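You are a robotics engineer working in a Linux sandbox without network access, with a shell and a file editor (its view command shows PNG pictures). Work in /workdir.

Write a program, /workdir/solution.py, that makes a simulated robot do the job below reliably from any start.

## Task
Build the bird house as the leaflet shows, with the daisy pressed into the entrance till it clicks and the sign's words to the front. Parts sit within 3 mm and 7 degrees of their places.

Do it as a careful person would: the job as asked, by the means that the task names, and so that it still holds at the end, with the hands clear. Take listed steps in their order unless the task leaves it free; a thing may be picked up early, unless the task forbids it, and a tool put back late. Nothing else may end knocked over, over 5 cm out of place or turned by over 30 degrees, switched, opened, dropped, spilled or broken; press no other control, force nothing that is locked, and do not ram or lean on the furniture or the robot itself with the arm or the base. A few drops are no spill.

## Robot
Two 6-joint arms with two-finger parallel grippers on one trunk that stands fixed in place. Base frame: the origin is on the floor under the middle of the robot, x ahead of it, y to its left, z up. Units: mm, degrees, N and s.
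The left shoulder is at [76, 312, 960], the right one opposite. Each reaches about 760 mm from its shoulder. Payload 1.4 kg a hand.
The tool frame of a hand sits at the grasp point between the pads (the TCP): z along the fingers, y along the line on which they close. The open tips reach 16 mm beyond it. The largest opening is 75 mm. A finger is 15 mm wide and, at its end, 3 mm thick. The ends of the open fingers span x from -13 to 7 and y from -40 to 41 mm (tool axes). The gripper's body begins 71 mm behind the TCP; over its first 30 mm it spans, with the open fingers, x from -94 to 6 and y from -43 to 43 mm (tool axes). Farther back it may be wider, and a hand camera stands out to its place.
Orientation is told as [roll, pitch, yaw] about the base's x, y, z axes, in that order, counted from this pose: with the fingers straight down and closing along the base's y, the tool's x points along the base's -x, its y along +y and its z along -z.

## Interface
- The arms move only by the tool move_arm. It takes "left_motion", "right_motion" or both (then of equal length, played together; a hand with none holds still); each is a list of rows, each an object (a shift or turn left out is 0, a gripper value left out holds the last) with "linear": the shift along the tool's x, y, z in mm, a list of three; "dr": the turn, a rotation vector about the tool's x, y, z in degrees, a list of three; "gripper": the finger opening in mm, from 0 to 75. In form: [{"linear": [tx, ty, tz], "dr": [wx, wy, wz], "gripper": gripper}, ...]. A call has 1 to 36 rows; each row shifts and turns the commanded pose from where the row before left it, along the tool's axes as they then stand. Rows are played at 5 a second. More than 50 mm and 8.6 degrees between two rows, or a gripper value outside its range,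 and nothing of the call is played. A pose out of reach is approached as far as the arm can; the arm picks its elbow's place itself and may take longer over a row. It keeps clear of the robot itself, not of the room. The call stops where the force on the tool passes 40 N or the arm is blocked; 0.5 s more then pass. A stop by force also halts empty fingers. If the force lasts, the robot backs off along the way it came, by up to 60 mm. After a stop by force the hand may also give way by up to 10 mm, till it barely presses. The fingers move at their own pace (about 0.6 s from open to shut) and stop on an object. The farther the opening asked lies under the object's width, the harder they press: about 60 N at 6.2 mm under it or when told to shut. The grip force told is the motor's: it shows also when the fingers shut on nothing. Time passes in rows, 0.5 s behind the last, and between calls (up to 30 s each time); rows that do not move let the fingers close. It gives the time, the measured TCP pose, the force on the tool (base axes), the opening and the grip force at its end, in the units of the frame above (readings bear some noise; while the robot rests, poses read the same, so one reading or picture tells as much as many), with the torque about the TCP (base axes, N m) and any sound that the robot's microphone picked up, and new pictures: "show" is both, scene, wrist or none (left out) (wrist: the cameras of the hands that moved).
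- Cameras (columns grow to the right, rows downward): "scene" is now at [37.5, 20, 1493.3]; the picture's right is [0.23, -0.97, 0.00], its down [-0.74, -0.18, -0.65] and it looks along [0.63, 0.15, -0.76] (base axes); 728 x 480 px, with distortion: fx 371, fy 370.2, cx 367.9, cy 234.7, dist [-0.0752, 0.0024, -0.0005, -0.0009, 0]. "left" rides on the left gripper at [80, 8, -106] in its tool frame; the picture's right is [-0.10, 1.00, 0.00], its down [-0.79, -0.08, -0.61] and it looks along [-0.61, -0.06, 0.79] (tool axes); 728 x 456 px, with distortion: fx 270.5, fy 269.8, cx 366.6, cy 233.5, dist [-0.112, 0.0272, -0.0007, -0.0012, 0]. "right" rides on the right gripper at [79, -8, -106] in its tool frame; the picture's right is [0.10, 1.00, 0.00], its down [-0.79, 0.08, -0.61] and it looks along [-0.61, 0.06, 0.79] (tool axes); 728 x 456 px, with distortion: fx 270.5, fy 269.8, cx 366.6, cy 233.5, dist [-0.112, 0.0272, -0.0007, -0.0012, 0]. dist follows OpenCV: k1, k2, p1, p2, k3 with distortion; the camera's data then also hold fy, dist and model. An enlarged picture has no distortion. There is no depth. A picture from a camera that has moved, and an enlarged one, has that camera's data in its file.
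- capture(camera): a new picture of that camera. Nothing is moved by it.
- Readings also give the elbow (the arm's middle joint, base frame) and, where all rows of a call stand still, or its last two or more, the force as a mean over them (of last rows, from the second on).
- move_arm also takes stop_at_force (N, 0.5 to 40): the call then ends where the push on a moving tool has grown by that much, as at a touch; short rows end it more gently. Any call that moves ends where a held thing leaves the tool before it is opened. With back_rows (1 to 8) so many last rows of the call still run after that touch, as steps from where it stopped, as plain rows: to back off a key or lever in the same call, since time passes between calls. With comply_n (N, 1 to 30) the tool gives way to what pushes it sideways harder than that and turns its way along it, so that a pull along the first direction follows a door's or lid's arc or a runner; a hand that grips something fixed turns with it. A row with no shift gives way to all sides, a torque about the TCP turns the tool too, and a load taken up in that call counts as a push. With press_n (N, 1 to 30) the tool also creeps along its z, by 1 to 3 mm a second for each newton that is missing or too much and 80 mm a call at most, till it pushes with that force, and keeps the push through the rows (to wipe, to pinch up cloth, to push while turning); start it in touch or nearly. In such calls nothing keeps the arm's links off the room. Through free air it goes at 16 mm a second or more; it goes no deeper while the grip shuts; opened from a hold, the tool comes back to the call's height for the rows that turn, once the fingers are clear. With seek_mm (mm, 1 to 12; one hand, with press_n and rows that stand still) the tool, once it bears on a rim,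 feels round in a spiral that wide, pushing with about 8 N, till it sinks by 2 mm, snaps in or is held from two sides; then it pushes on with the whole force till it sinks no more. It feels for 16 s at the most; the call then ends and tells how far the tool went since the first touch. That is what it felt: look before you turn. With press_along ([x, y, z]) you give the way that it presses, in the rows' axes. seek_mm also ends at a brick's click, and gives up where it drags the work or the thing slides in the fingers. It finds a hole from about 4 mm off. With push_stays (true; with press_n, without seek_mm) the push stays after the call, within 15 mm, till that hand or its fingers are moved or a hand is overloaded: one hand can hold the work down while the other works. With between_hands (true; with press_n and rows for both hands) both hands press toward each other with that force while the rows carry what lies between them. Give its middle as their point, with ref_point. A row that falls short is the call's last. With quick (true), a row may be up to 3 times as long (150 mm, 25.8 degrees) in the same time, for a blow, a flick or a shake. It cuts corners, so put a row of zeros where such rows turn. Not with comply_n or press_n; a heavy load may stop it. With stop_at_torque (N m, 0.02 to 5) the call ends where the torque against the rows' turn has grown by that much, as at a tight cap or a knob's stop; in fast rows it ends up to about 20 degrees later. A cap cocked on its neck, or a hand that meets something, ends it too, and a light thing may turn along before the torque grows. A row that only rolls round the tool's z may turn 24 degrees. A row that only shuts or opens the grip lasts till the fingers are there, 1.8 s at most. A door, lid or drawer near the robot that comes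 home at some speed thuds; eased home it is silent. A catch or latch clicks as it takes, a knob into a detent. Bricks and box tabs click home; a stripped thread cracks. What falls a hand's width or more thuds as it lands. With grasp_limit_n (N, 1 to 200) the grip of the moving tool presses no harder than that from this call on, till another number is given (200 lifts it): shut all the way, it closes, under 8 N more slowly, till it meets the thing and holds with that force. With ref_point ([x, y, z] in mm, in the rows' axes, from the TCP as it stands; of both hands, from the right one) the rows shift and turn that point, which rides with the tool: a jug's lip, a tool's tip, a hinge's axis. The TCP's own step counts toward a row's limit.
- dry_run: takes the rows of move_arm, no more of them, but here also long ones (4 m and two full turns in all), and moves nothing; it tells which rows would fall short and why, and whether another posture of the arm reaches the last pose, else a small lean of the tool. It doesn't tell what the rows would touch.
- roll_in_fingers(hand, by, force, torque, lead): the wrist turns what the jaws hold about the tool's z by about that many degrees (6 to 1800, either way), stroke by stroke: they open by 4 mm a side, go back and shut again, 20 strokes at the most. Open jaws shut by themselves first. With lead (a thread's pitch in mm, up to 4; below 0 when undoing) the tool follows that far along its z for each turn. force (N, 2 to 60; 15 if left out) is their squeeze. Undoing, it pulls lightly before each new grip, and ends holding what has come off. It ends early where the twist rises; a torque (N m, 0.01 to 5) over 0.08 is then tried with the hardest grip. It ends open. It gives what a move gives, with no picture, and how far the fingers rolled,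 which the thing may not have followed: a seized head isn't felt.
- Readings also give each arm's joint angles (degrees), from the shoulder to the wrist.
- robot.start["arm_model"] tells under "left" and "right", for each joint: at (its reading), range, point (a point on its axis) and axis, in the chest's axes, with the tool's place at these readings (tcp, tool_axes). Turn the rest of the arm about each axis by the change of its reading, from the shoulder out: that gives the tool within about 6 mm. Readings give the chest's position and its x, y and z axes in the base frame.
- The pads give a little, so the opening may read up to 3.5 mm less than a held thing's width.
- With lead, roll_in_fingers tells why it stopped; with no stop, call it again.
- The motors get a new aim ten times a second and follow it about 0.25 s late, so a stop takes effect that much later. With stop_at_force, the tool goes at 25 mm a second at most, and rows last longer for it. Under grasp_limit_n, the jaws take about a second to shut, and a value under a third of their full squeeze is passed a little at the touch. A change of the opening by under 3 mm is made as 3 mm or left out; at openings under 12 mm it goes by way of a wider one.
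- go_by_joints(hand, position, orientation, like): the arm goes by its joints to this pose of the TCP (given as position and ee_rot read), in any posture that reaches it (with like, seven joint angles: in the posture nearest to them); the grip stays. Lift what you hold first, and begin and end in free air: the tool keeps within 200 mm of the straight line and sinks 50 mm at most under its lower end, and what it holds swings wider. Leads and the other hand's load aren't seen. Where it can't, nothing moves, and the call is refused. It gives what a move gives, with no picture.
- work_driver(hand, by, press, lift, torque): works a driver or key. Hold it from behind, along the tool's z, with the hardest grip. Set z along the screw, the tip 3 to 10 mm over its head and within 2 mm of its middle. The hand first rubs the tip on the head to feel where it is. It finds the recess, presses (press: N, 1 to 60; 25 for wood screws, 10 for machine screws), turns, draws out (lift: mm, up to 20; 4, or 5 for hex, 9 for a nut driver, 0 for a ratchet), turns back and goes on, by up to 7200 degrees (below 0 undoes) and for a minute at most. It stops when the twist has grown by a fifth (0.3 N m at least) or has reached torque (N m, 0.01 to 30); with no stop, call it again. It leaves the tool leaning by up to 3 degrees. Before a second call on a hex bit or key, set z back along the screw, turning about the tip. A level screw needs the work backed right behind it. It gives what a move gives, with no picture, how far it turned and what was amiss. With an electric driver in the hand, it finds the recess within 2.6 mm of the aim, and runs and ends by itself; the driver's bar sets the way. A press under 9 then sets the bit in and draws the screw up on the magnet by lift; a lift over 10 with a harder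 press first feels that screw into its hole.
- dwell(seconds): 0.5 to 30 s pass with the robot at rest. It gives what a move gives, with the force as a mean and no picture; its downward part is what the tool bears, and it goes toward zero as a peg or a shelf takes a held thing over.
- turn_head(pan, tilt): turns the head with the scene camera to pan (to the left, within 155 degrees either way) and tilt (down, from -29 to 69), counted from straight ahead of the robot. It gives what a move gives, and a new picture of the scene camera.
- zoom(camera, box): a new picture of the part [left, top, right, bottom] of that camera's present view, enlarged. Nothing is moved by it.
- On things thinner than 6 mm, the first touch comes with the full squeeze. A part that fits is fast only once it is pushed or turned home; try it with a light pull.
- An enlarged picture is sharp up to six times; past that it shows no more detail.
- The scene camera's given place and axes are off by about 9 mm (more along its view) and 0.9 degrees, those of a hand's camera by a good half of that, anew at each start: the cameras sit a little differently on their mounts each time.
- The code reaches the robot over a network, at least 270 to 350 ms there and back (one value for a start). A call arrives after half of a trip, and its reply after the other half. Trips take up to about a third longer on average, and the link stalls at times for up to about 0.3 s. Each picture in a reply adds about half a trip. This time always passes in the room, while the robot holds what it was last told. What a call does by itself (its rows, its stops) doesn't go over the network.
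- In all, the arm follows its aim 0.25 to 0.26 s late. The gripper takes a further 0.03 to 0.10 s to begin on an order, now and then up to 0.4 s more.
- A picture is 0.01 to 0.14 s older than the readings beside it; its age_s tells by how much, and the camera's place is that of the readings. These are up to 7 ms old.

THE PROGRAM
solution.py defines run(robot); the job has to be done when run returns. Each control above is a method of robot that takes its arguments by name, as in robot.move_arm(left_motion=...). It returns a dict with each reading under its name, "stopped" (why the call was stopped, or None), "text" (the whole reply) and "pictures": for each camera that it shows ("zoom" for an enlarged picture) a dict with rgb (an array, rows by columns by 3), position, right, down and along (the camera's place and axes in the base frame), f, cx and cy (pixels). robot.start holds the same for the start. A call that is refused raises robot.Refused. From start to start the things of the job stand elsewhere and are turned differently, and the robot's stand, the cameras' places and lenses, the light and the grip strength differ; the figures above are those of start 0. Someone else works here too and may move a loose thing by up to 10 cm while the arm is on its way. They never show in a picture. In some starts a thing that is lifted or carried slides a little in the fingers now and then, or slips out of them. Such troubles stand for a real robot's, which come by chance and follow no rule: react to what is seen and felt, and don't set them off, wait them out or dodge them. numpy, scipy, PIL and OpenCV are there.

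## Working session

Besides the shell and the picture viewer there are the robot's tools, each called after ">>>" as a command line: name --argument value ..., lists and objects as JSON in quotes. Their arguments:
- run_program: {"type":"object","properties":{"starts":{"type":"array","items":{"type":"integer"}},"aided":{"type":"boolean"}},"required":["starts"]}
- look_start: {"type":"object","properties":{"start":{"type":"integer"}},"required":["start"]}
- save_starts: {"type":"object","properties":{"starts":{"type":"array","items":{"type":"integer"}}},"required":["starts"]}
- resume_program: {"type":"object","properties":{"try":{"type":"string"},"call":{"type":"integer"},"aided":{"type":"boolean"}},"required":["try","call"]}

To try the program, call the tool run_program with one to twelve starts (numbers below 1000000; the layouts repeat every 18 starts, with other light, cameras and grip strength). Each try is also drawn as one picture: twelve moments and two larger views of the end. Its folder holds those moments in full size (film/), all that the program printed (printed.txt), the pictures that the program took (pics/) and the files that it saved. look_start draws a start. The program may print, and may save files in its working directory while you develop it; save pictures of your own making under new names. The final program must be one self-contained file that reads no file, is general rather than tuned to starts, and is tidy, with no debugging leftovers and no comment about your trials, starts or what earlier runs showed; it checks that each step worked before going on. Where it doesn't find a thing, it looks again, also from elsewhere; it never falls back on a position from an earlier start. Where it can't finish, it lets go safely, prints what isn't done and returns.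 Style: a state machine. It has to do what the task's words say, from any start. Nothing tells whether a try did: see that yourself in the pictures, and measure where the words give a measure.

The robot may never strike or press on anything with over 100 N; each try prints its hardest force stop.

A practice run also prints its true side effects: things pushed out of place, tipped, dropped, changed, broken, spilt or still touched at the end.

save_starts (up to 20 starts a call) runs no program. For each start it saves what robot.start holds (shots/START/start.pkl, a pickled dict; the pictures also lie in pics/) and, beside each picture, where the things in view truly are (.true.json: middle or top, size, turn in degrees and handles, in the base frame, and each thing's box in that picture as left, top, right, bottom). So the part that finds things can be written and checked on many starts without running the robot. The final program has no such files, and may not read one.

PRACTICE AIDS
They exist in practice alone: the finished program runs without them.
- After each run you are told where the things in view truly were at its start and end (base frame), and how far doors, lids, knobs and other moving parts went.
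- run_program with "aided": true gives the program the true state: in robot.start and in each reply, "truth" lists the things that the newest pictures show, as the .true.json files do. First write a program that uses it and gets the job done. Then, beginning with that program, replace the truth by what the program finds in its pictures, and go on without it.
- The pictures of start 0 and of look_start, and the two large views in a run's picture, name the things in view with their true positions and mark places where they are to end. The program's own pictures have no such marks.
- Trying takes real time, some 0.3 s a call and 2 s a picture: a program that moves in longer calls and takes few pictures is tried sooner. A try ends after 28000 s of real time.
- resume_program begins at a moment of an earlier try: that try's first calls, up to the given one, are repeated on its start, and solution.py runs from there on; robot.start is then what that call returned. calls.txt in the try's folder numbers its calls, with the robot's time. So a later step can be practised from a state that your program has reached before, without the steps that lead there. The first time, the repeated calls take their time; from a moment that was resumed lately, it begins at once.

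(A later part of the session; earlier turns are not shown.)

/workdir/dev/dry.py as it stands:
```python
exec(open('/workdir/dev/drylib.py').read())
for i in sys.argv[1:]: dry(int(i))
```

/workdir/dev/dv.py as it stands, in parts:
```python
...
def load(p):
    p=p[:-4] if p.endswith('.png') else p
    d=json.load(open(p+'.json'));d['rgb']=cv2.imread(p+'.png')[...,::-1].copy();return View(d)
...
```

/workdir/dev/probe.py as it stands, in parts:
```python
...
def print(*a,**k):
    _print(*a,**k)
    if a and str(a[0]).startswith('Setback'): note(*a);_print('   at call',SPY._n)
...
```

```bash
cd /workdir && cat sp.sh; echo ---; cat mk.sh; echo ---; cat dev/probe.py; echo ---; grep -n "^#" runs/025_start3/spy.txt | head -80; tail -30 runs/025_start3/printed.txt
```

```text
#!/bin/bash
# sp.sh run from to : short spy log
awk -v a=${2:-0} -v b=${3:-99999} '$1!="#"{n=$1} n>=a && n<=b' runs/$1/spy.txt | grep -v -E "^[0-9]+ (capture|zoom)" | sed 's/stopped=None {}//; s/move_arm//; s/_motion//; s/ g=[0-9.]*//; s/[{}'"'"']//g; s/, / /g; s/  */ /g' | cut -c1-${4:-200}
---
#!/bin/bash
# dev build: [-r run call] [experiment files]   (-r embeds the job's state at that call, for resume_program)
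cd /workdir; : > /tmp/resume.py
if [ "$1" = -r ]; then python - $2 $3 > /tmp/resume.py <<'P'
import sys,pickle,base64
S=pickle.load(open(f'runs/{sys.argv[1]}/states.pkl','rb'))[0];k=[k for k in S if k[0]==int(sys.argv[2])][0]
print(f'CALL0={k[0]}\nRESUME=({k[1]!r},{base64.b64encode(S[k])!r})');print(k,file=sys.stderr)
P
shift 3; fi
cat src/*.py dev/probe.py /tmp/resume.py "$@" dev/spy.py > solution.py; python -m py_compile solution.py
---


import pickle, base64, io, os, zlib
KN={'corner post':A_POST,'side wall':A_WALL,'plain gable':A_GABLE,'entrance gable':AN_ENTRANCE,'daisy ring':A_DAISY,'garden sign':A_SIGN,'picket fence':A_FENCE,'pitched roof':A_ROOF,'wooden bird':A_BIRD}
NAMES={id(k.shape):k.name for k in KN.values()};NAMES.update({id(v):k for k,v in BASES.items()})
_locate=locate
_vis=open('vision.txt','w')
def locate(views,shape,pose,spread,span=None,cover=(),axes=None):
    s=_locate(views,shape,pose,spread,span,cover,axes);pose=min(np.reshape(pose,(-1,4,4)),key=lambda p:norm(offset(p,s.pose)))
    _vis.write(f"{SPY._n} {NAMES.get(id(shape),'house')} sup={s.support:.2f} n={s.shown:.0f} d={offset(pose,s.pose)} at={s.pose[:3,3].round(1)} yaw={yaw_of(s.pose):.1f} up={s.pose[2,2]:.2f}\n");_vis.flush()
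    LOG.append((SPY._n,NAMES.get(id(shape),'house'),[(getattr(v,'call',None),v.pose) for v in views],pose,s.pose,s.support,axes))
    return s
_vinit=View.__init__
def _vi(self,picture): _vinit(self,picture);self.call=SPY._n
View.__init__=_vi
def note(*a): SPY._f.write('# '+' '.join(map(str,a))+'\n');SPY._f.flush()
_play=Arm.play
PLAYS=[]
def _p(s,*a,**k):
    r=_play(s,*a,**k);PLAYS.append((SPY._n,s.name,s.aim,s.read,s.joints,s.force,np.array(s.reading('ft_torque'))));return r
Arm.play=_p
def report(sc):
    print('bases',{k:(v[:2,3].round(1).tolist(),round(float(yaw_of(v)),1)) for k,v in sc.bases.items()})
    for p in sc.parts:
        T=sc.pose_of(p)
        print('  ',p.kind.name,p.step,None if T is None else (apply(T,p.kind.shape.middle).round(1),round(float(yaw_of(T)),1),round(float(np.degrees(np.arccos(min(1,T[2,2])))),1)))

class _Pk(pickle.Pickler):
    def persistent_id(s,o):
        if isinstance(o,Kind): return 'K'+o.name
        if isinstance(o,Link): return 'L'
        if isinstance(o,type) and globals().get(o.__name__) is o: return 'T'+o.__name__
        if isinstance(o,np.ndarray) and o.size>20000: return 'N'
class _Un(pickle.Unpickler):
    def persistent_load(s,i):
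        return {'K':lambda:[k for k in KN.values() if k.name==i[1:]][0],'L':lambda:s.link,'T':lambda:globals()[i[1:]],'N':lambda:None}[i[0]]()
def save_state(job,name):
    b=io.BytesIO();_Pk(b).dump(job);STATES[SPY._n,name]=zlib.compress(b.getvalue())
STATES={};RESUME=None
def resumed(robot):
    name,blob=RESUME;u=_Un(io.BytesIO(zlib.decompress(base64.b64decode(blob))));u.link=Link(robot);job=u.load();job.scene.chart=None
    if 'left_position' not in u.link.latest: u.link.call('dwell',seconds=0.5)
    return job,getattr(job,name)
def _wrap(name):
    f=getattr(Job,name)
    def g(s):
        note(name,s.part and s.part.kind.name,s.plan and s.plan.goal.step,*([f'{s.plan.arm.name[0].upper()}{s.plan.grasp.width:.0f}/{s.plan.grasp.tilt}'] if s.plan else []));save_state(s,name);return f(s)
    g.__name__=name;setattr(Job,name,g)
for _n,_f in list(vars(Job).items()):
    if callable(_f) and _f.__code__.co_argcount==1 and _n!='run': _wrap(_n)
_sp=Hand.sight_place
def _sight_place(s,plan,base):
    b,g=_sp(s,plan,base);P=s.pose@s.hold;k=s.part.kind
    note('  mouth',(apply(inv(g)@P,k.mouth)-k.mouth-(0,0,plan.goal.sink)).round(1).tolist(),'rot',rotvec(inv(g)@P).round(1),'lag',offset(s.read,s.aim).round(1)[:3]);return b,g
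Hand.sight_place=_sight_place
_ld=Hand.lead
def _lead(s,goal,*c):
    _ld(s,goal,*c)
    if c[-1]<0: note('  lead',round(c[-1],1),'->',offset(goal,s.pose@s.hold).round(1))
Hand.lead=_lead
_fl=Hand.felt
def _felt(s,goal,sink,touches):
    g=_fl(s,goal,sink,touches)
    if touches: note('  felt',str(offset(goal,g)[:3].round(1).tolist()).replace(' ',''))
    return g
Hand.felt=_felt
_ph=Hand.push_home
def _push(s,goal,*a):
    try: _ph(s,goal,*a)
    finally: note('  push_home',offset(goal,s.pose@s.hold).round(1))
Hand.push_home=_push
_ss=Hand.sight_seat
def _seat(s,part,plan):
    r=_ss(s,part,plan);note('  seat',r is not None and (seated(part.kind,plan.goal.slot,r),offset(nearest_twin(part.kind,plan.goal.slot,r),r).round(1)));return r
Hand.sight_seat=_seat
_print=print
def print(*a,**k):
    _print(*a,**k)
    if a and str(a[0]).startswith('Setback'): note(*a);_print('   at call',SPY._n)
def run(robot):
    if RESUME: job,state=resumed(robot);job.run(state)
    else: job=Job(robot);job.run(job.survey)
PATIENCE=12
---
1:# survey None None
23:# take_bearings None None
37:# take_bearings None None
51:# survey None None
54:# choose None None
55:# pick post 3 L20/20
64:# steady post 3 L20/20
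65:# carry post 3 L20/20
69:#   mouth [[-1.2, 0.0, 45.8]] rot [0.7 0.  0.7] lag [-0.1  2.  -0.2]
70:# insert post 3 L20/20
75:#   mouth [[1.1, 2.3, 12.9]] rot [0.4 0.2 0.2] lag [ 0.9 -0.1  2. ]
80:#   mouth [[-1.1, -1.0, 2.0]] rot [-0.2  0.3 -0.4] lag [-0.1  0.6  0.7]
82:#   lead -2.6 -> [ 0.8  0.3 -1.   0.1 -0.1  0. ]
84:#   lead -5.5 -> [ 0.4  0.1 -4.7  0.1 -0.1  0. ]
89:#   push_home [ 1.7 -1.1  0.4 -0.1 -0.2 -0.1]
90:# release post 3 L20/20
93:# check post 3 L20/20
96:#   seat (np.True_, array([-0.2, -0.1, -0.7,  0.2,  0.2,  0.4]))
97:# survey post 3 L20/20
104:# choose post None
105:# turn_plate post None
123:# survey post None
130:# choose post None
131:# turn_plate post None
151:# survey post None
157:# choose post None
158:# turn_plate post None
178:# survey post None
184:# choose post None
185:# turn_plate post None
205:# survey post None
211:# choose post None
212:# turn_plate post None
237:# survey post None
243:# choose post None
244:# turn_plate post None
267:# survey post None
273:# choose post None
274:# turn_plate post None
294:# survey post None
300:# choose post None
301:# turn_plate post None
319:# survey post None
325:# choose post None
326:# turn_plate post None
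343:# survey post None
349:# choose post None
350:# turn_plate post None
372:# survey post None
378:# choose post None
379:# turn_plate post None
401:# survey post None
407:# choose post None
408:# turn_plate post None
426:# survey post None
432:# choose post None
433:# turn_plate post None
455:# survey post None
456:# give_up post None
Not done: post, post, post, side wall, side wall, plain gable, entrance gable, daisy, sign, fence, fence, roof, bird
cpu 36.844407757 calls 399 t 788.9
```

```bash
cd /workdir && awk '$1>=97 && $1<=243' runs/025_start3/vision.txt | grep -E "plate|house" | cut -c1-200; ./sp.sh 025_start3 104 160 220; cat runs/025_start3/printed.txt | head -40
```

```text
98 plate sup=0.44 n=119 d=[-3.82 -4.84 -1.59  0.77 -0.29  0.63] at=[375.6  22.9 764.6] yaw=-89.9 up=1.00
105 plate sup=0.16 n=206 d=[-7.23 -3.66 -0.01 -0.   -0.    5.73] at=[315.4  21.9 766. ] yaw=-92.8 up=1.00
106 plate sup=0.96 n=201 d=[ 1.99 -1.42 -0.05 -0.01  0.   -2.84] at=[374.1  18.9 765.9] yaw=-92.8 up=1.00
111 plate sup=0.98 n=283 d=[-1.16 -0.6  -0.62  0.01  0.15  0.26] at=[373.5  20.  765.4] yaw=-92.6 up=1.00
116 plate sup=0.60 n=170 d=[-2.72 -4.17  0.77  0.64 -0.57  0.29] at=[373.6  22.9 765.4] yaw=-92.4 up=1.00
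118 plate sup=0.48 n=163 d=[-2.2  -8.92 -0.21  0.66 -0.6   0.63] at=[392.9  20.1 763.8] yaw=-90.4 up=1.00
130 plate sup=0.97 n=204 d=[ 3.5  -1.5  -0.05 -0.01  0.   -0.2 ] at=[391.4  16.6 766. ] yaw=-90.6 up=1.00
135 plate sup=0.98 n=286 d=[-1.37 -0.32 -0.33  0.03  0.11  0.29] at=[391.1  18.  765.7] yaw=-90.3 up=1.00
142 plate sup=0.95 n=177 d=[-2.29  0.5  -0.16  2.23  0.57  1.25] at=[392.5  19.4 765.6] yaw=-90.1 up=1.00
144 plate sup=0.64 n=175 d=[-2.77 -3.13  0.75  0.82 -0.47  0.27] at=[393.1  20.3 765.5] yaw=-91.3 up=1.00
154 plate sup=0.97 n=203 d=[ 3.52 -0.14 -0.03 -0.01  0.   -0.1 ] at=[392.9  16.8 766. ] yaw=-91.4 up=1.00
159 plate sup=0.97 n=286 d=[-0.77 -0.74 -0.46 -0.02  0.1   0.19] at=[392.2  17.6 765.5] yaw=-91.3 up=1.00
165 plate sup=0.96 n=175 d=[-1.62 -0.21 -0.12  2.33  0.4   0.28] at=[393.8  19.4 765. ] yaw=-90.9 up=1.00
167 plate sup=0.61 n=175 d=[-2.52 -3.17  0.87  0.59 -0.55 -0.24] at=[392.6  21.  765.5] yaw=-91.0 up=1.00
178 plate sup=0.98 n=203 d=[ 4.18  0.41 -0.05 -0.01  0.   -0.42] at=[392.9  16.8 765.9] yaw=-91.4 up=1.00
183 plate sup=0.97 n=287 d=[-0.83 -0.68 -0.27  0.01  0.11  0.2 ] at=[392.3  17.7 765.7] yaw=-91.2 up=1.00
193 plate sup=0.97 n=173 d=[-1.52 -0.95 -0.19  2.1   0.64 -0.25] at=[394.2  19.1 765.6] yaw=-91.0 up=1.00
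195 plate sup=0.67 n=173 d=[-2.16 -3.4   0.81  0.78 -0.45 -0.73] at=[393.3  20.6 765.4] yaw=-91.1 up=1.00
207 plate sup=0.97 n=203 d=[ 3.75 -0.07 -0.03 -0.    0.   -0.45] at=[393.1  16.9 766. ] yaw=-91.6 up=1.00
212 plate sup=0.97 n=288 d=[-1.53 -0.3  -0.37 -0.02  0.12  0.3 ] at=[392.8  18.4 765.6] yaw=-91.3 up=1.00
221 plate sup=0.95 n=176 d=[-2.26 -0.09 -0.33  2.14  0.54  0.42] at=[394.1  19.7 765.1] yaw=-91.0 up=1.00
223 plate sup=0.63 n=176 d=[-3.24 -3.05  0.72  0.59 -0.39 -0.35] at=[393.   21.2 765.5] yaw=-91.2 up=1.00
234 plate sup=0.96 n=203 d=[ 3.97  0.   -0.03 -0.01  0.   -0.21] at=[392.9  17.2 766. ] yaw=-91.4 up=1.00
239 plate sup=0.98 n=288 d=[-1.07 -0.36 -0.11  0.06  0.11  0.29] at=[392.6  18.3 765.9] yaw=-91.1 up=1.00
104 turn_head pan: 0 tilt: 52 t=198.4 p=[204.7 -523.3 1021.7] r=[1.5 -1.3 -54.2] f=[0.8 -0.8 0.4] gap=28.2 
# choose post None
# turn_plate post None
108 left: 36 t=209.4 p=[381.7 167.5 924.3] r=[1.7 -24.1 7.8] f=[0.4 -1.2 1.5] gap=34.2 
109 left: 10 t=212.3 p=[346.7 60.4 888.6] r=[-2.0 -29.7 -1.0] f=[0.6 0.7 0.0] gap=34.2 
112 left: 6 t=215.6 p=[360.7 60.7 862.8] r=[-2.1 -29.4 -0.1] f=[-0.9 0.3 0.6] gap=34.2 
113 left: 5 t=217.5 p=[368.8 60.4 849.0] r=[-2.1 -29.6 0.0] f=[-1.5 0.4 -0.3] gap=34.2 
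114 left: 1 t=218.7 p=[368.9 60.5 849.0] r=[-2.0 -29.7 0.0] f=[0.9 -0.5 1.2] gap=19.2 
115 left: 10 stop_at_force: 20 t=221.7 p=[378.9 60.6 849.0] r=[-1.2 -25.1 -0.2] f=[-5.0 1.8 8.2] gap=19.2 
117 left: 8 t=224.9 p=[403.7 56.8 848.5] r=[-0.2 -23.9 1.0] f=[-5.8 0.8 6.7] gap=19.2 
119 left: 9 t=228.3 p=[398.5 56.0 849.9] r=[-1.3 -25.4 0.7] f=[1.5 -0.8 2.5] gap=19.2 
120 left: 1 t=229.3 p=[397.8 56.5 849.7] r=[-1.5 -25.8 1.1] f=[2.0 -1.7 1.6] gap=19.2 
121 left: 1 t=230.4 p=[397.6 56.6 849.5] r=[-1.4 -25.7 1.0] f=[2.5 -1.8 1.1] gap=19.2 
122 left: 1 t=231.4 p=[396.6 56.5 849.7] r=[-1.2 -25.2 1.2] f=[1.2 -0.7 0.3] gap=19.2 
123 left: 1 t=232.5 p=[396.6 57.1 849.5] r=[-1.2 -25.1 1.2] f=[1.6 -0.5 1.9] gap=19.2 
124 left: 1 t=233.6 p=[396.2 58.0 849.5] r=[-1.2 -25.1 1.1] f=[2.3 -0.8 0.8] gap=19.2 
125 left: 1 t=234.8 p=[382.8 66.9 845.7] r=[1.1 -21.9 0.1] f=[0.4 0.4 0.2] gap=28.2 
126 left: 9 t=237.6 p=[352.4 80.0 879.1] r=[3.9 -16.5 -1.6] f=[-0.6 0.5 -0.7] gap=28.2 
# survey post None
127 left: 36 t=245.7 p=[284.7 478.3 994.4] r=[1.2 -2.1 44.9] f=[0.5 0.8 1.5] gap=28.2 
128 left: 8 t=248.2 p=[210.7 522.6 1017.6] r=[-1.5 0.2 56.2] f=[-0.6 -0.2 -0.3] gap=28.2 
129 turn_head pan: 0 tilt: 52 t=249.5 p=[204.1 -522.9 1021.7] r=[1.5 -1.2 -54.3] f=[0.6 -1.5 -0.1] gap=28.2 
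# choose post None
# turn_plate post None
132 left: 36 t=259.6 p=[399.9 184.9 932.5] r=[1.3 -24.2 11.3] f=[-1.7 2.2 0.5] gap=34.2 
133 left: 11 t=262.7 p=[361.1 56.1 888.1] r=[-2.0 -29.7 1.3] f=[0.0 0.6 0.4] gap=34.2 
136 left: 6 t=266.2 p=[377.0 57.7 864.3] r=[-2.1 -30.0 0.4] f=[-0.6 0.0 0.7] gap=34.2 
137 left: 5 t=268.0 p=[383.9 57.0 846.5] r=[-1.7 -29.3 0.3] f=[-1.4 0.7 -0.3] gap=34.2 
138 left: 1 t=269.1 p=[384.3 57.8 846.6] r=[-1.6 -29.3 0.3] f=[-0.6 -0.2 -1.7] gap=34.2 
139 left: 1 t=270.2 p=[385.0 58.0 848.3] r=[-2.1 -29.8 0.6] f=[3.3 -3.7 -0.6] gap=34.2 
140 left: 1 t=271.4 p=[384.9 57.8 848.0] r=[-2.0 -29.8 0.5] f=[0.5 -1.1 -0.5] gap=19.2 
141 left: 3 stop_at_force: 20 t=273.1 p=[389.2 59.1 848.3] r=[-2.4 -27.6 -0.1] f=[1.8 -2.7 2.3] gap=19.2 
143 left: 5 t=275.8 p=[395.8 58.7 847.9] r=[-1.7 -26.0 -0.7] f=[-5.6 1.1 5.1] gap=19.2 
145 left: 7 t=278.7 p=[392.4 58.3 848.5] r=[-2.6 -26.9 0.1] f=[2.3 -1.2 -0.5] gap=19.2 
146 left: 1 t=279.8 p=[392.3 58.8 848.5] r=[-2.5 -27.0 0.6] f=[-0.6 0.1 0.2] gap=19.2 
147 left: 1 t=280.8 p=[392.6 59.4 848.5] r=[-2.5 -27.0 0.7] f=[1.6 -0.3 0.0] gap=19.2 
148 left: 1 t=281.9 p=[392.4 59.9 848.9] r=[-2.4 -26.9 0.6] f=[0.8 -0.8 0.7] gap=19.2 
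149 left: 1 t=283.1 p=[389.9 62.6 848.1] r=[-1.6 -26.3 0.3] f=[0.7 0.1 -1.0] gap=28.2 
150 left: 8 t=285.6 p=[378.5 69.8 889.4] r=[0.0 -25.6 -0.6] f=[-0.2 0.1 0.0] gap=28.2 
# survey post None
151 left: 36 t=293.9 p=[292.7 485.9 1008.5] r=[0.6 -9.1 44.8] f=[-4.0 -2.7 -2.0] gap=28.2 
152 left: 10 t=296.7 p=[210.1 523.0 1019.1] r=[-1.6 -0.2 56.1] f=[0.0 -1.3 -0.3] gap=28.2 
153 turn_head pan: 0 tilt: 52 t=298.1 p=[203.8 -522.8 1021.8] r=[1.5 -1.2 -54.4] f=[-0.2 -1.3 -0.2] gap=28.2 
# choose post None
# turn_plate post None
156 left: 36 t=308.2 p=[401.9 185.6 929.5] r=[1.3 -24.3 10.5] f=[2.5 -1.5 1.6] gap=34.2 
157 left: 11 t=311.3 p=[363.7 57.9 888.3] r=[-2.1 -29.4 0.4] f=[-1.3 3.0 0.1] gap=34.2 
160 left: 6 t=314.7 p=[377.7 58.2 862.4] r=[-1.7 -29.6 -1.1] f=[-0.1 1.5 0.1] gap=34.2 
Not done: post, post, post, side wall, side wall, plain gable, entrance gable, daisy, sign, fence, fence, roof, bird
cpu 36.844407757 calls 399 t 788.9
```

View /workdir/runs/025_start1/film.png

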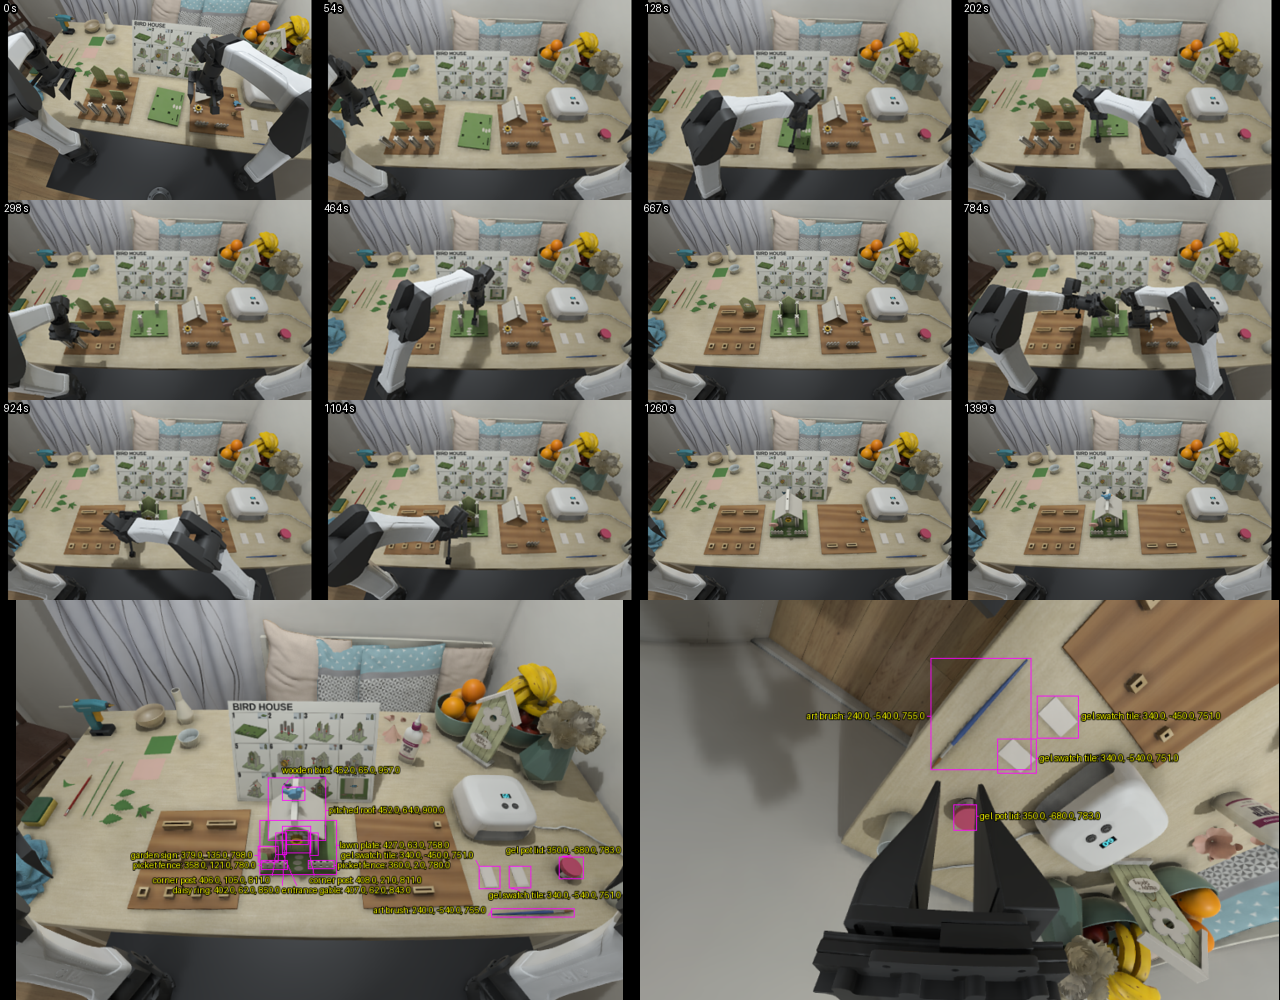

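```bash
cd /workdir && ls runs/025_start3 runs/025_start3/film | head -40; python dev/show.py 025_start3 142 144 154 raw; grep -n "plate\|leaflet\|board" runs/025_start3/*.txt | grep -v vision | grep -v spy | head
```

```text
runs/025_start3:
calls.txt
film
film.png
log.pkl
pics
printed.txt
solution.py
spy.txt
states.pkl
vision.txt

runs/025_start3/film:
00_0s.png
01_35s.png
02_85s.png
03_128s.png
04_181s.png
05_248s.png
06_346s.png
07_453s.png
08_576s.png
09_643s.png
10_736s.png
11_789s.png
```

View /workdir/runs/025_start3/film.png

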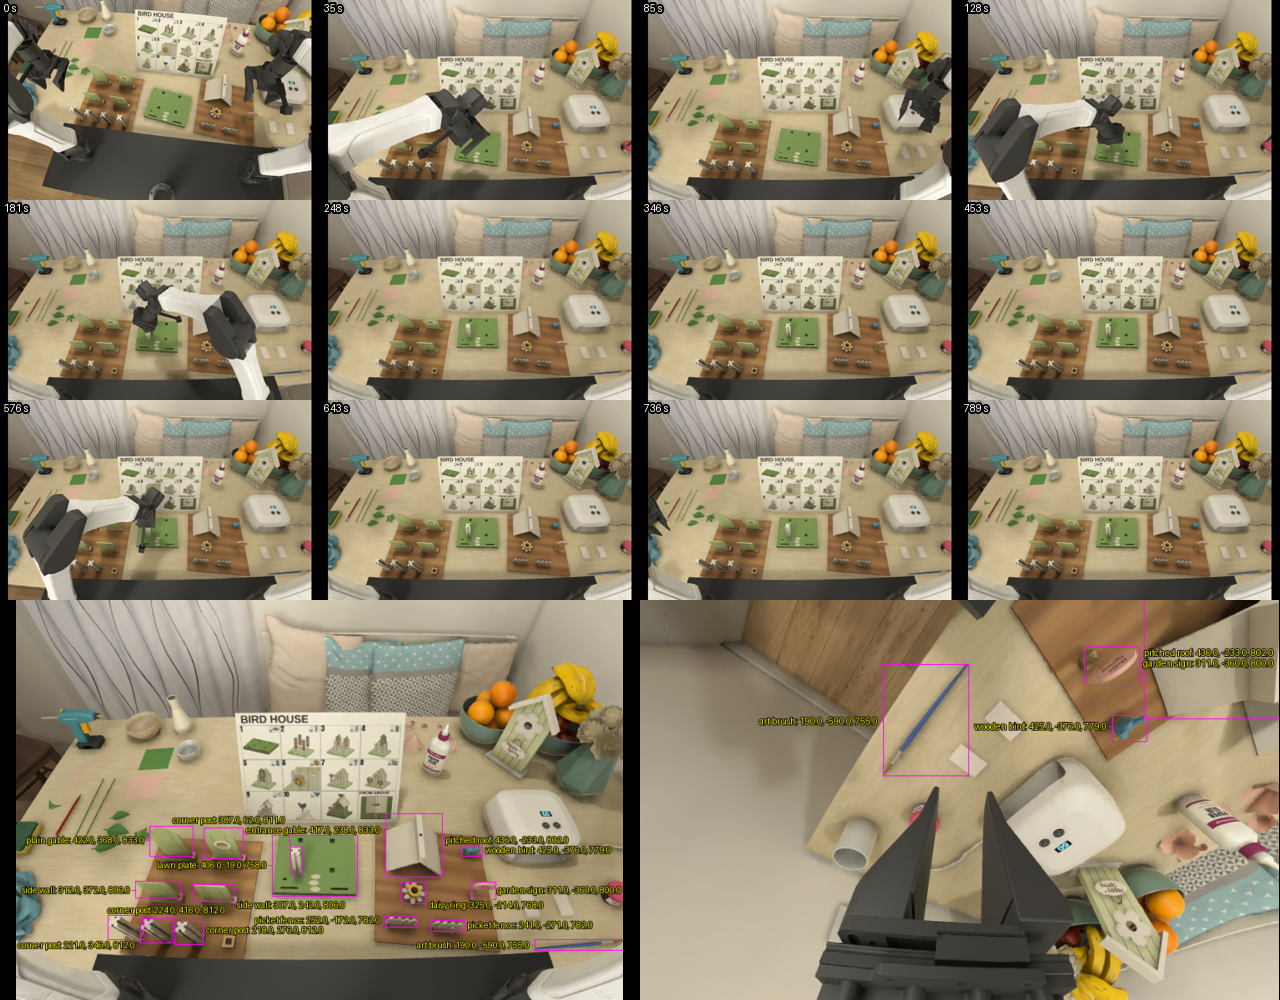

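```bash
cd /workdir && grep -E " (left|right) " runs/025_start3/vision.txt | tail -4 | cut -c1-200; cat dev/drylib.py | head -80; cat dry.sh; cat dev/t11.py
```

```text
353 left sup=0.81 n=273 d=[ 0.01  0.07  0.01  0.   -0.    0.  ] at=[316.3 306.1 756. ] yaw=-92.2 up=1.00
353 right sup=0.77 n=154 d=[-0.    0.1   0.03  0.   -0.   -0.05] at=[ 339.5 -269.1  756. ] yaw=-96.2 up=1.00
375 left sup=0.80 n=273 d=[-0.01 -0.02  0.01  0.   -0.    0.  ] at=[316.3 306.1 756. ] yaw=-92.2 up=1.00
375 right sup=0.80 n=155 d=[-0.01 -0.1   0.02  0.   -0.    0.07] at=[ 339.4 -269.1  756. ] yaw=-96.1 up=1.00
# kinematic dry run of the whole job: perfect arms, perfect vision
exec(open('/workdir/dev/off.py').read())
import types,traceback
class DryRobot:
    Refused=RuntimeError
    def __init__(s,i):
        s.start=start(i);s.state=dict(s.start);s.n=0;s.rows=0
        s.ch={h:Chain(s.start['arm_model'][h],np.array(s.start['chest position'])) for h in('left','right')}
        s.T={h:frame(Rotation.from_euler('xyz',s.start[h+'_ee_rot'],degrees=True).as_matrix(),s.start[h+'_position'])@DOWN for h in s.ch}
        s.width={'left':0,'right':0}
    def move_arm(s,**k):
        s.n+=1;s.state=dict(s.state,stopped=None,text='')
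        for h in s.ch:
            rows=k.get(h+'_motion',[]);s.rows+=len(rows);assert len(rows)<=36
            for r in rows:
                assert norm(r['linear'])<50 and norm(r['dr'])<8.6,r
                s.T[h]=s.T[h]@nudge(np.r_[r['linear'],r['dr']])
                if 'gripper' in r: s.state[h+'_finger_gap']=max(r['gripper'],s.width[h]-1)
            if rows:
                q,m=s.ch[h].solve(s.T[h]);assert m[0]<1 and s.ch[h].room(q)[0]>-1,('reach',m,q)
                s.state.update({h+'_position':s.T[h][:3,3].copy(),h+'_ee_rot':Rotation.from_matrix((s.T[h]@DOWN)[:3,:3]).as_euler('xyz',degrees=True),h+'_joint angles':np.insert(q[0],2,0)})
        return s.state
    def dwell(s,**k): return s.state
class SPY: _n=0
def locate(views,shape,g,*a,**k): return Sighting(np.reshape(g,(-1,4,4))[0],0.9,100)
Hand.view=lambda s,*a,**k:types.SimpleNamespace(pose=s.pose)
Hand.calibrate=lambda s:True
Scene.close_view=lambda s,*a,**k:None
Hand.push_home=Hand.press_home=lambda s,goal,*a:s.go(goal@inv(s.hold))
_g=Hand.grasp
def _grasp(s,part,grasp,way,*a,**k):
    s.link.robot.width[s.name]=grasp.width;OUT.append(f'{part.kind.name[:3]}:{s.name[0].upper()}{grasp.width:.0f}/{grasp.tilt}');return _g(s,part,grasp,way,*a,**k)
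Hand.grasp=_grasp
_s=Hand.shove
def _shove(s,*a):
    _s(s,*a);OUT[-1]+=f'(turn>{yaw_of(s.scene.bases["plate"]):.0f})'
Hand.shove=_shove
_t=Hand.travel
def _travel(s,*a,**k):
    try: return _t(s,*a,**k)
    except Trouble: OUT.append('NOWAY@'+traceback.extract_stack()[-2].name);raise
Hand.travel=_travel
def dry(i,edit=None):
    global OUT
    OUT=[];r=DryRobot(i);job=Job(r);sc=job.scene;P,BL,BR,parts=layout(i)
    if not any(k is A_BIRD for k,_ in parts): parts.append((A_BIRD,BR@shift(100,85,12)))
    if not any(k is A_ROOF for k,_ in parts): parts.append((A_ROOF,BR@shift(-45,80,66)))
    if not any(k is A_DAISY for k,_ in parts): parts.append((A_DAISY,BR@shift(-30,-30,9)))
    def survey():
        if not sc.bases:
            sc.bases.update(plate=P,left=BL,right=BR)
            for p in sc.parts: p.pose=parts.pop([k is p.kind for k,_ in parts].index(True))[1]
            if edit: edit(sc)
    sc.survey=survey;t=time.time()
    globals()['print']=lambda *a,**k:OUT.append(str(a[0])) if isinstance(a[0],str) and a[0].endswith('.') else None
    try: job.run(job.survey)
    except Exception: OUT.append(traceback.format_exc(limit=-3))
    del globals()['print']
    print(i,f'{time.time()-t:.0f}s calls={r.n} rows={r.rows} built={sum(p.step is not None for p in sc.parts)}',' '.join(OUT),flush=True)

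OUT=[]
def setup(i,upto):
    r=DryRobot(i);job=Job(r);sc=job.scene;P,BL,BR,parts=layout(i)
    if not any(k is A_BIRD for k,_ in parts): parts.append((A_BIRD,BR@shift(100,85,12)))
    if not any(k is A_ROOF for k,_ in parts): parts.append((A_ROOF,BR@shift(-45,80,66)))
    if not any(k is A_DAISY for k,_ in parts): parts.append((A_DAISY,BR@shift(-30,-30,9)))
    sc.bases.update(plate=standing(*P[:3,3],-90),left=BL,right=BR);sc.bases['plate']=sc.home()
    for n,p in enumerate(sc.parts):
        p.pose=parts.pop([k is p.kind for k,_ in parts].index(True))[1]
        if n<upto: p.step,p.seat=n,STEPS[n].slot
    sc.survey=lambda:None;job.unready=[]
    for h in job.hands: h.fly(h.parked)
    return job
def names(found):
    d={}
    for g,w in found.items(): d.setdefault((round(g.width),round(float(apply(g.hand,(0,0,0))[0]/4)) if g.width<10 else 0,round(yaw_of(g.hand@turn(Z*90))/90)%4),[]).append(g.tilt)
    return {k:sorted(v) for k,v in d.items()}
PATIENCE=9
cd /workdir; export OMP_NUM_THREADS=1
a=();b=();n=0;for i in "$@"; do if ((n++%2)); then a+=($i); else b+=($i); fi; done
python dev/dry.py ${a[@]} > /tmp/a0 2>&1 & python dev/dry.py ${b[@]} > /tmp/a1 2>&1; wait; cat /tmp/a0 /tmp/a1
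exec(open('/workdir/dev/drylib.py').read())
step=int(sys.argv[1])
for i in map(int,sys.argv[2:]):
    OUT=[];job=setup(i,step);t=time.time()
    globals()['print']=lambda *a,**k:OUT.append(str(a[0]))
    try: job.run(job.survey)
    except Exception: OUT.append(traceback.format_exc(limit=-3))
    del globals()['print']
    print(i,f'{time.time()-t:.0f}s',' '.join(OUT),flush=True)
```

```bash
cd /workdir && ./sp.sh 025_start7 318 345 200; awk '$1>=325 && $1<=345' runs/025_start7/vision.txt | cut -c1-170
```

```text
318 left: 36 t=577.6 p=[262.1 489.1 1004.5] r=[5.4 -1.3 43.9] f=[-1.1 -3.1 -2.1] gap=12.2 
319 left: 6 t=579.6 p=[195.2 502.0 1022.4] r=[2.5 2.4 51.9] f=[2.0 1.2 1.7] gap=12.2 
320 turn_head pan: 0 tilt: 52 t=580.8 p=[181.1 -541.6 1019.4] r=[1.2 -4.3 -55.0] f=[0.1 0.9 0.7] gap=28.1 
# choose side wall None
# pick plain gable 6 L71/50
323 left: 24 t=588.2 p=[563.0 310.8 913.0] r=[4.2 -47.4 -2.9] f=[-0.8 0.4 0.7] gap=74.8 
326 left: 6 t=591.4 p=[570.9 311.9 882.8] r=[4.2 -47.5 -2.8] f=[0.5 -0.2 0.2] gap=74.8 
327 left: 5 t=593.1 p=[577.2 311.7 865.0] r=[4.8 -47.1 -2.9] f=[-2.7 -0.3 0.4] gap=74.8 
328 left: 1 t=594.2 p=[578.3 310.5 865.1] r=[4.8 -47.1 -3.0] f=[-3.0 0.9 -0.5] gap=74.8 
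329 left: 1 t=595.9 p=[579.0 310.5 865.6] r=[4.5 -47.5 -2.7] f=[-0.7 0.7 0.1] gap=69.6 
330 left: 6 t=597.8 p=[577.2 310.4 893.2] r=[4.5 -46.6 -2.7] f=[0.8 0.1 -1.0] gap=69.6 
# steady plain gable 6 L71/50
# carry plain gable 6 L71/50
331 left: 27 t=604.6 p=[501.6 -37.3 1034.1] r=[6.9 -50.6 -3.1] f=[3.9 -5.7 3.3] gap=69.6 
# Setback: the plate or board is not where it was.
# recover plain gable 6 L71/50
# survey plain gable 6 L71/50
334 left: 36 t=614.1 p=[284.7 496.6 1023.4] r=[7.2 -5.2 41.7] f=[2.9 1.2 1.1] gap=69.6 
335 left: 7 t=616.3 p=[197.9 500.8 1021.4] r=[1.8 2.0 51.9] f=[2.0 2.0 1.7] gap=69.6 
336 turn_head pan: 0 tilt: 52 t=617.6 p=[181.1 -541.6 1019.4] r=[1.2 -4.3 -55.0] f=[-0.2 -0.1 1.1] gap=28.1 
# choose plain gable None
# steady plain gable 6 L71/0.0
# carry plain gable 6 L71/0.0
339 left: 36 t=627.2 p=[533.1 126.5 1026.9] r=[13.9 -42.2 1.5] f=[-6.8 3.9 -3.9] gap=69.6 
340 left: 8 t=629.6 p=[497.7 -36.8 1033.0] r=[7.8 -52.7 -4.2] f=[-3.2 4.1 -3.3] gap=69.6 
# Setback: the plate or board is not where it was.
# recover plain gable 6 L71/0.0
# survey plain gable 6 L71/0.0
343 left: 36 t=638.8 p=[293.3 493.9 1019.9] r=[8.0 -6.3 39.9] f=[2.2 -0.1 1.7] gap=69.6 
344 left: 8 t=641.2 p=[197.2 499.6 1021.9] r=[1.7 2.0 52.1] f=[3.1 2.5 0.6] gap=69.6 
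345 turn_head pan: 0 tilt: 52 t=642.4 p=[181.1 -541.6 1019.4] r=[1.2 -4.4 -55.0] f=[-0.1 0.7 -0.2] gap=28.1 
325 left sup=0.77 n=118 d=[ 0.5  -3.07 -2.75 -0.45  0.18  0.4 ] at=[487.6 258.  753.3] yaw=-88.8 up=1.00
325 plain gable sup=0.80 n=39 d=[ 1.04  0.02 -0.    0.1   0.05  1.97] at=[575.3 324.8 752.7] yaw=93.1 up=1.00
325 plain gable sup=0.91 n=47 d=[ 1.49 -1.11  0.09 -0.03 -0.09 -0.03] at=[576.4 325.3 752.8] yaw=91.1 up=1.00
333 plain gable sup=0.73 n=65 d=[-0.42 -1.73 -1.02 -0.07  0.3  -0.03] at=[502.1 -31.9 916.6] yaw=92.3 up=1.00
333 plain gable sup=0.73 n=65 d=[-0.42 -1.71 -1.   -0.02  0.3  -0.02] at=[502.  -31.9 916.7] yaw=92.3 up=1.00
333 plain gable sup=0.94 n=64 d=[-0.45 -0.62 -0.17  2.2   0.21  0.04] at=[501.  -32.  917.5] yaw=92.4 up=1.00
333 plate sup=0.00 n=0 d=[0. 0. 0. 0. 0. 0.] at=[436.2 -33.8 766. ] yaw=-87.7 up=1.00
333 house sup=0.00 n=0 d=[0. 0. 0. 0. 0. 0.] at=[436.2 -33.8 766. ] yaw=-87.7 up=1.00
337 plate sup=0.99 n=162 d=[-0.1   0.    0.06 -0.   -0.   -0.  ] at=[436.2 -33.7 766.1] yaw=-87.7 up=1.00
337 left sup=0.84 n=402 d=[-0.12 -0.    0.04  0.    0.    0.01] at=[490.6 258.6 756. ] yaw=-89.1 up=1.00
337 right sup=0.79 n=157 d=[-0.12 -0.02  0.02  0.   -0.    0.  ] at=[ 494.4 -333.4  756. ] yaw=-89.8 up=1.00
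338 post sup=0.96 n=112 d=[-0.2  -0.08 -0.11 -0.15 -0.05 -0.38] at=[414.2   7.8 765.5] yaw=-88.0 up=1.00
338 post sup=0.86 n=92 d=[-0.09  0.03 -0.13 -0.13 -0.03 -0.24] at=[501.8 -73.3 765.7] yaw=1.7 up=1.00
338 post sup=0.86 n=97 d=[-0.08  0.19 -0.13 -0.24  0.29  0.11] at=[498.3  10.9 765.5] yaw=1.5 up=1.00
338 post sup=0.90 n=120 d=[ 0.03 -0.12 -0.22  0.28 -0.49 -1.48] at=[418.1 -76.6 765.5] yaw=-88.4 up=1.00
338 side wall sup=0.96 n=22 d=[-0.14 -0.03 -0.04  0.08 -0.03  0.24] at=[456.3   9.2 766.1] yaw=2.9 up=1.00
338 side wall sup=0.95 n=22 d=[-0.18  0.17 -0.08  0.18  0.21 -0.17] at=[459.7 -74.6 766.3] yaw=2.4 up=1.00
342 plain gable sup=0.95 n=64 d=[ 0.02  0.15  0.09  0.28 -0.01 -0.05] at=[501.1 -30.7 916.8] yaw=92.0 up=1.00
342 plain gable sup=0.96 n=64 d=[ 0.02  0.21  0.13  0.38 -0.01 -0.06] at=[501.  -30.7 916.8] yaw=92.0 up=1.00
342 plate sup=0.00 n=0 d=[0. 0. 0. 0. 0. 0.] at=[436.2 -33.7 766. ] yaw=-87.7 up=1.00
342 house sup=0.00 n=0 d=[0. 0. 0. 0. 0. 0.] at=[436.2 -33.7 766. ] yaw=-87.7 up=1.00
```

```bash
cd /workdir && ./sp.sh 025_start8 470 522 260; sed -n '495,500p' runs/025_start8/calls.txt | cut -c1-300
```

```text
470 left: 8 t=820.2 p=[447.1 51.2 935.3] r=[-2.6 -42.5 0.9] f=[0.5 0.1 0.0] gap=74.9 
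# check entrance gable 7 L71/40
# seat (np.True_ array([-0.6 0.2 0.2 0.3 -0.3 -0.1]))
# survey entrance gable 7 L71/40
473 left: 36 t=829.6 p=[267.7 495.5 1000.1] r=[4.3 -9.8 44.3] f=[1.1 1.2 1.2] gap=74.9 
474 left: 8 t=832.0 p=[179.5 514.5 1018.1] r=[0.7 -2.4 56.4] f=[0.6 2.5 0.4] gap=74.9 
475 turn_head pan: 0 tilt: 52 t=833.4 p=[179.8 -530.0 1021.8] r=[-0.2 -0.5 -55.8] f=[-0.5 0.0 0.5] gap=74.9 
# choose entrance gable None
# pick daisy 8 R30/0
478 right: 36 t=847.5 p=[498.0 -174.6 865.1] r=[0.0 -0.1 104.2] f=[-1.0 -0.4 1.4] gap=44.1 
479 right: 2 t=848.8 p=[506.8 -171.6 834.4] r=[-0.1 -0.1 104.2] f=[-0.7 -0.6 -0.2] gap=44.1 
482 right: 6 t=852.4 p=[505.9 -170.1 805.6] r=[-0.3 -0.2 104.5] f=[5.3 0.9 -0.1] gap=44.1 
483 right: 5 t=854.3 p=[505.5 -169.3 787.8] r=[0.0 -0.2 104.6] f=[0.0 -0.1 0.9] gap=44.1 
484 right: 1 t=855.4 p=[504.4 -168.2 786.1] r=[0.2 -0.2 104.6] f=[3.1 1.3 0.1] gap=44.1 
485 right: 1 t=856.6 p=[504.5 -168.4 785.7] r=[0.4 -0.2 104.6] f=[-1.0 -1.5 0.3] gap=27.0 
486 right: 6 t=858.7 p=[502.0 -168.6 813.6] r=[1.1 -0.2 104.8] f=[-0.3 0.4 0.0] gap=27.0 
# steady daisy 8 R30/0
487 left: 30 t=865.7 p=[460.6 102.7 924.3] r=[6.6 -70.3 -98.3] f=[0.9 1.5 1.4] gap=17.9 
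490 left: 6 t=869.3 p=[461.2 73.8 913.6] r=[6.6 -70.6 -98.3] f=[1.6 0.5 -0.2] gap=17.9 
491 left: 5 t=871.2 p=[458.3 60.4 902.6] r=[3.5 -70.1 -95.5] f=[0.3 0.9 0.5] gap=17.9 
492 left: 1 t=872.2 p=[457.4 60.7 898.7] r=[1.1 -70.2 -93.2] f=[-1.9 -0.6 0.5] gap=17.9 
493 left: 1 t=873.3 p=[458.5 61.0 899.5] r=[1.3 -69.8 -93.3] f=[-2.7 -0.3 0.6] gap=17.9 
494 left: 1 t=874.4 p=[458.7 60.1 898.8] r=[2.4 -69.9 -94.4] f=[-1.0 0.4 0.5] gap=17.9 
495 left: 1 t=875.4 p=[458.8 60.9 898.7] r=[2.2 -70.2 -93.9] f=[4.4 0.5 -1.3] gap=17.9 
496 left: 1 t=876.5 p=[458.1 59.8 899.3] r=[3.0 -70.2 -94.8] f=[1.2 0.0 -0.6] gap=17.9 
497 left: 1 t=877.7 p=[457.9 60.0 899.3] r=[2.7 -70.2 -94.6] f=[0.3 -0.2 -0.8] gap=3.0 
# carry daisy 8 R30/0
498 right: 36 t=915.8 p=[393.4 51.1 958.4] r=[-90.0 -31.4 87.8] f=[-0.7 -2.4 0.2] gap=27.0 
499 right: 9 t=918.4 p=[399.1 63.9 859.0] r=[-90.1 -31.5 87.9] f=[-1.1 -1.4 1.0] gap=27.0 
# Setback: the right arm was stopped on its way.
# recover daisy 8 R30/0
500 left: 4 t=926.8 p=[458.5 59.4 900.5] r=[2.8 -70.1 -94.6] f=[-2.1 0.0 0.4] gap=3.0 
501 left: 1 t=927.8 p=[458.7 59.2 900.7] r=[3.2 -70.1 -95.0] f=[0.9 0.1 -0.2] gap=12.9 
502 left: 8 t=930.3 p=[460.7 102.4 916.2] r=[3.2 -69.5 -95.3] f=[-2.1 -0.6 -1.2] gap=12.9 
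# survey daisy 8 R30/0
503 left: 29 t=937.3 p=[180.2 516.1 1017.7] r=[0.2 -2.6 56.1] f=[0.1 -0.2 -1.7] gap=12.9 
504 right: 36 t=946.7 p=[544.7 -390.1 956.1] r=[-50.9 -22.9 31.2] f=[-4.0 -0.6 -1.4] gap=27.0 
505 right: 28 t=953.2 p=[181.7 -531.3 1016.9] r=[0.0 0.0 -55.7] f=[0.6 -1.3 -0.6] gap=27.0 
506 turn_head pan: 0 tilt: 52 t=954.5 p=[181.8 -531.5 1016.7] r=[-0.1 -0.1 -55.7] f=[0.6 -0.5 -0.4] gap=27.0 
# choose daisy None
# steady daisy 8 R30/0.0
509 left: 30 t=963.5 p=[461.8 103.4 924.0] r=[6.4 -70.3 -98.0] f=[3.1 0.8 -0.3] gap=17.9 
512 left: 6 t=967.1 p=[459.2 76.1 911.3] r=[5.6 -70.1 -97.8] f=[2.8 1.0 0.2] gap=17.9 
513 left: 5 t=969.0 p=[458.6 61.6 904.4] r=[4.1 -70.0 -96.0] f=[0.6 -0.2 0.8] gap=17.9 
514 left: 1 t=970.0 p=[456.4 61.6 898.5] r=[1.8 -69.8 -93.8] f=[-2.7 -0.1 0.4] gap=17.9 
515 left: 1 t=971.1 p=[456.6 62.0 898.7] r=[1.4 -69.8 -93.4] f=[-1.2 -0.1 0.0] gap=17.9 
516 left: 1 t=972.1 p=[457.9 62.4 899.6] r=[3.3 -69.7 -95.5] f=[-2.4 0.2 0.5] gap=17.9 
517 left: 1 t=973.4 p=[458.0 62.3 899.8] r=[3.4 -69.7 -95.5] f=[0.5 -0.3 0.0] gap=3.0 
# carry daisy 8 R30/0.0
518 right: 36 t=999.5 p=[556.1 -246.2 935.8] r=[-66.4 -25.5 52.9] f=[-2.3 -1.6 0.0] gap=27.0 
519 right: 29 t=1006.2 p=[399.5 61.2 859.0] r=[-90.1 -32.0 87.8] f=[-0.4 -1.4 1.3] gap=27.0 
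# Setback: the right arm was stopped on its way.
# recover daisy 8 R30/0.0
520 left: 4 t=1013.5 p=[458.2 62.3 899.8] r=[3.6 -69.7 -95.7] f=[-0.2 -0.6 0.9] gap=3.0 
521 left: 1 t=1014.7 p=[458.2 62.1 899.8] r=[3.7 -69.7 -95.8] f=[1.3 0.3 -0.3] gap=12.9 
522 left: 8 t=1017.2 p=[457.7 104.1 911.3] r=[2.5 -69.2 -94.7] f=[1.8 -0.3 -1.5] gap=12.9 
# survey daisy 8 R30/0.0
495 875.4 s move_arm
496 876.5 s move_arm
497 877.7 s move_arm
498 915.8 s move_arm
499 918.4 s move_arm
500 926.8 s move_arm
```

```bash
cd /workdir && python dev/show.py 025_start7 332 333 raw; python - <<'P'
import pickle
L=pickle.load(open('runs/025_start8/log.pkl','rb'))
print(type(L),len(L))
P
cat dev/spy.py; grep -n "out of reach\|reach" runs/025_start8/spy.txt | head -3
```

```text
<class 'list'> 379


import pickle, time, sys, traceback
np.set_printoptions(precision=2,suppress=True,linewidth=170)
LOG=[]
class Spy:
    def __init__(s,robot):
        s._r=robot;s.start=robot.start;s.Refused=robot.Refused;s._n=globals().get('CALL0',0);s._f=open('spy.txt','w');s.truth=robot.start.get('truth');s._t=0
    def __getattr__(s,name):
        def f(**k):
            r=getattr(s._r,name)(**k);s._n+=1
            if r.get('truth'): s.truth=r['truth']
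            h='left' if 'left_motion' in k or k.get('camera')=='left' or k.get('hand')=='left' else 'right'
            extra=[l for l in r['text'].split('\n') if not l.startswith(('time_s','left','right','chest','head pan'))]
            line=f"{s._n} {name} "+str({a:(len(b) if 'motion' in a else b) for a,b in k.items()})
            if 'left_position' in r:
                s._t=r['time_s']
                line+=f" t={r['time_s']} p={r[h+'_position']} r={r[h+'_ee_rot']} f={r[h+'_force']} gap={r[h+'_finger_gap']} g={r[h+'_grip_force']}"
                odd=[a for a in r if not a.startswith(('time_s','left','right','chest','head pan','text','pictures','truth','stopped'))]
                line+=f" stopped={r['stopped']} "+str({a:r[a] for a in odd})+' | '.join(extra)[:300]
            s._f.write(line+'\n');s._f.flush()
            return r
        return f
_run=run
def run(robot):
    global SPY
    SPY=Spy(robot)
    try: _run(SPY)
    except Exception: traceback.print_exc(file=sys.stdout)
    pickle.dump(LOG,open('log.pkl','wb'));pickle.dump((STATES,PLAYS),open('states.pkl','wb'))
    print('cpu',time.process_time(),'calls',SPY._n,'t',SPY._t)
```

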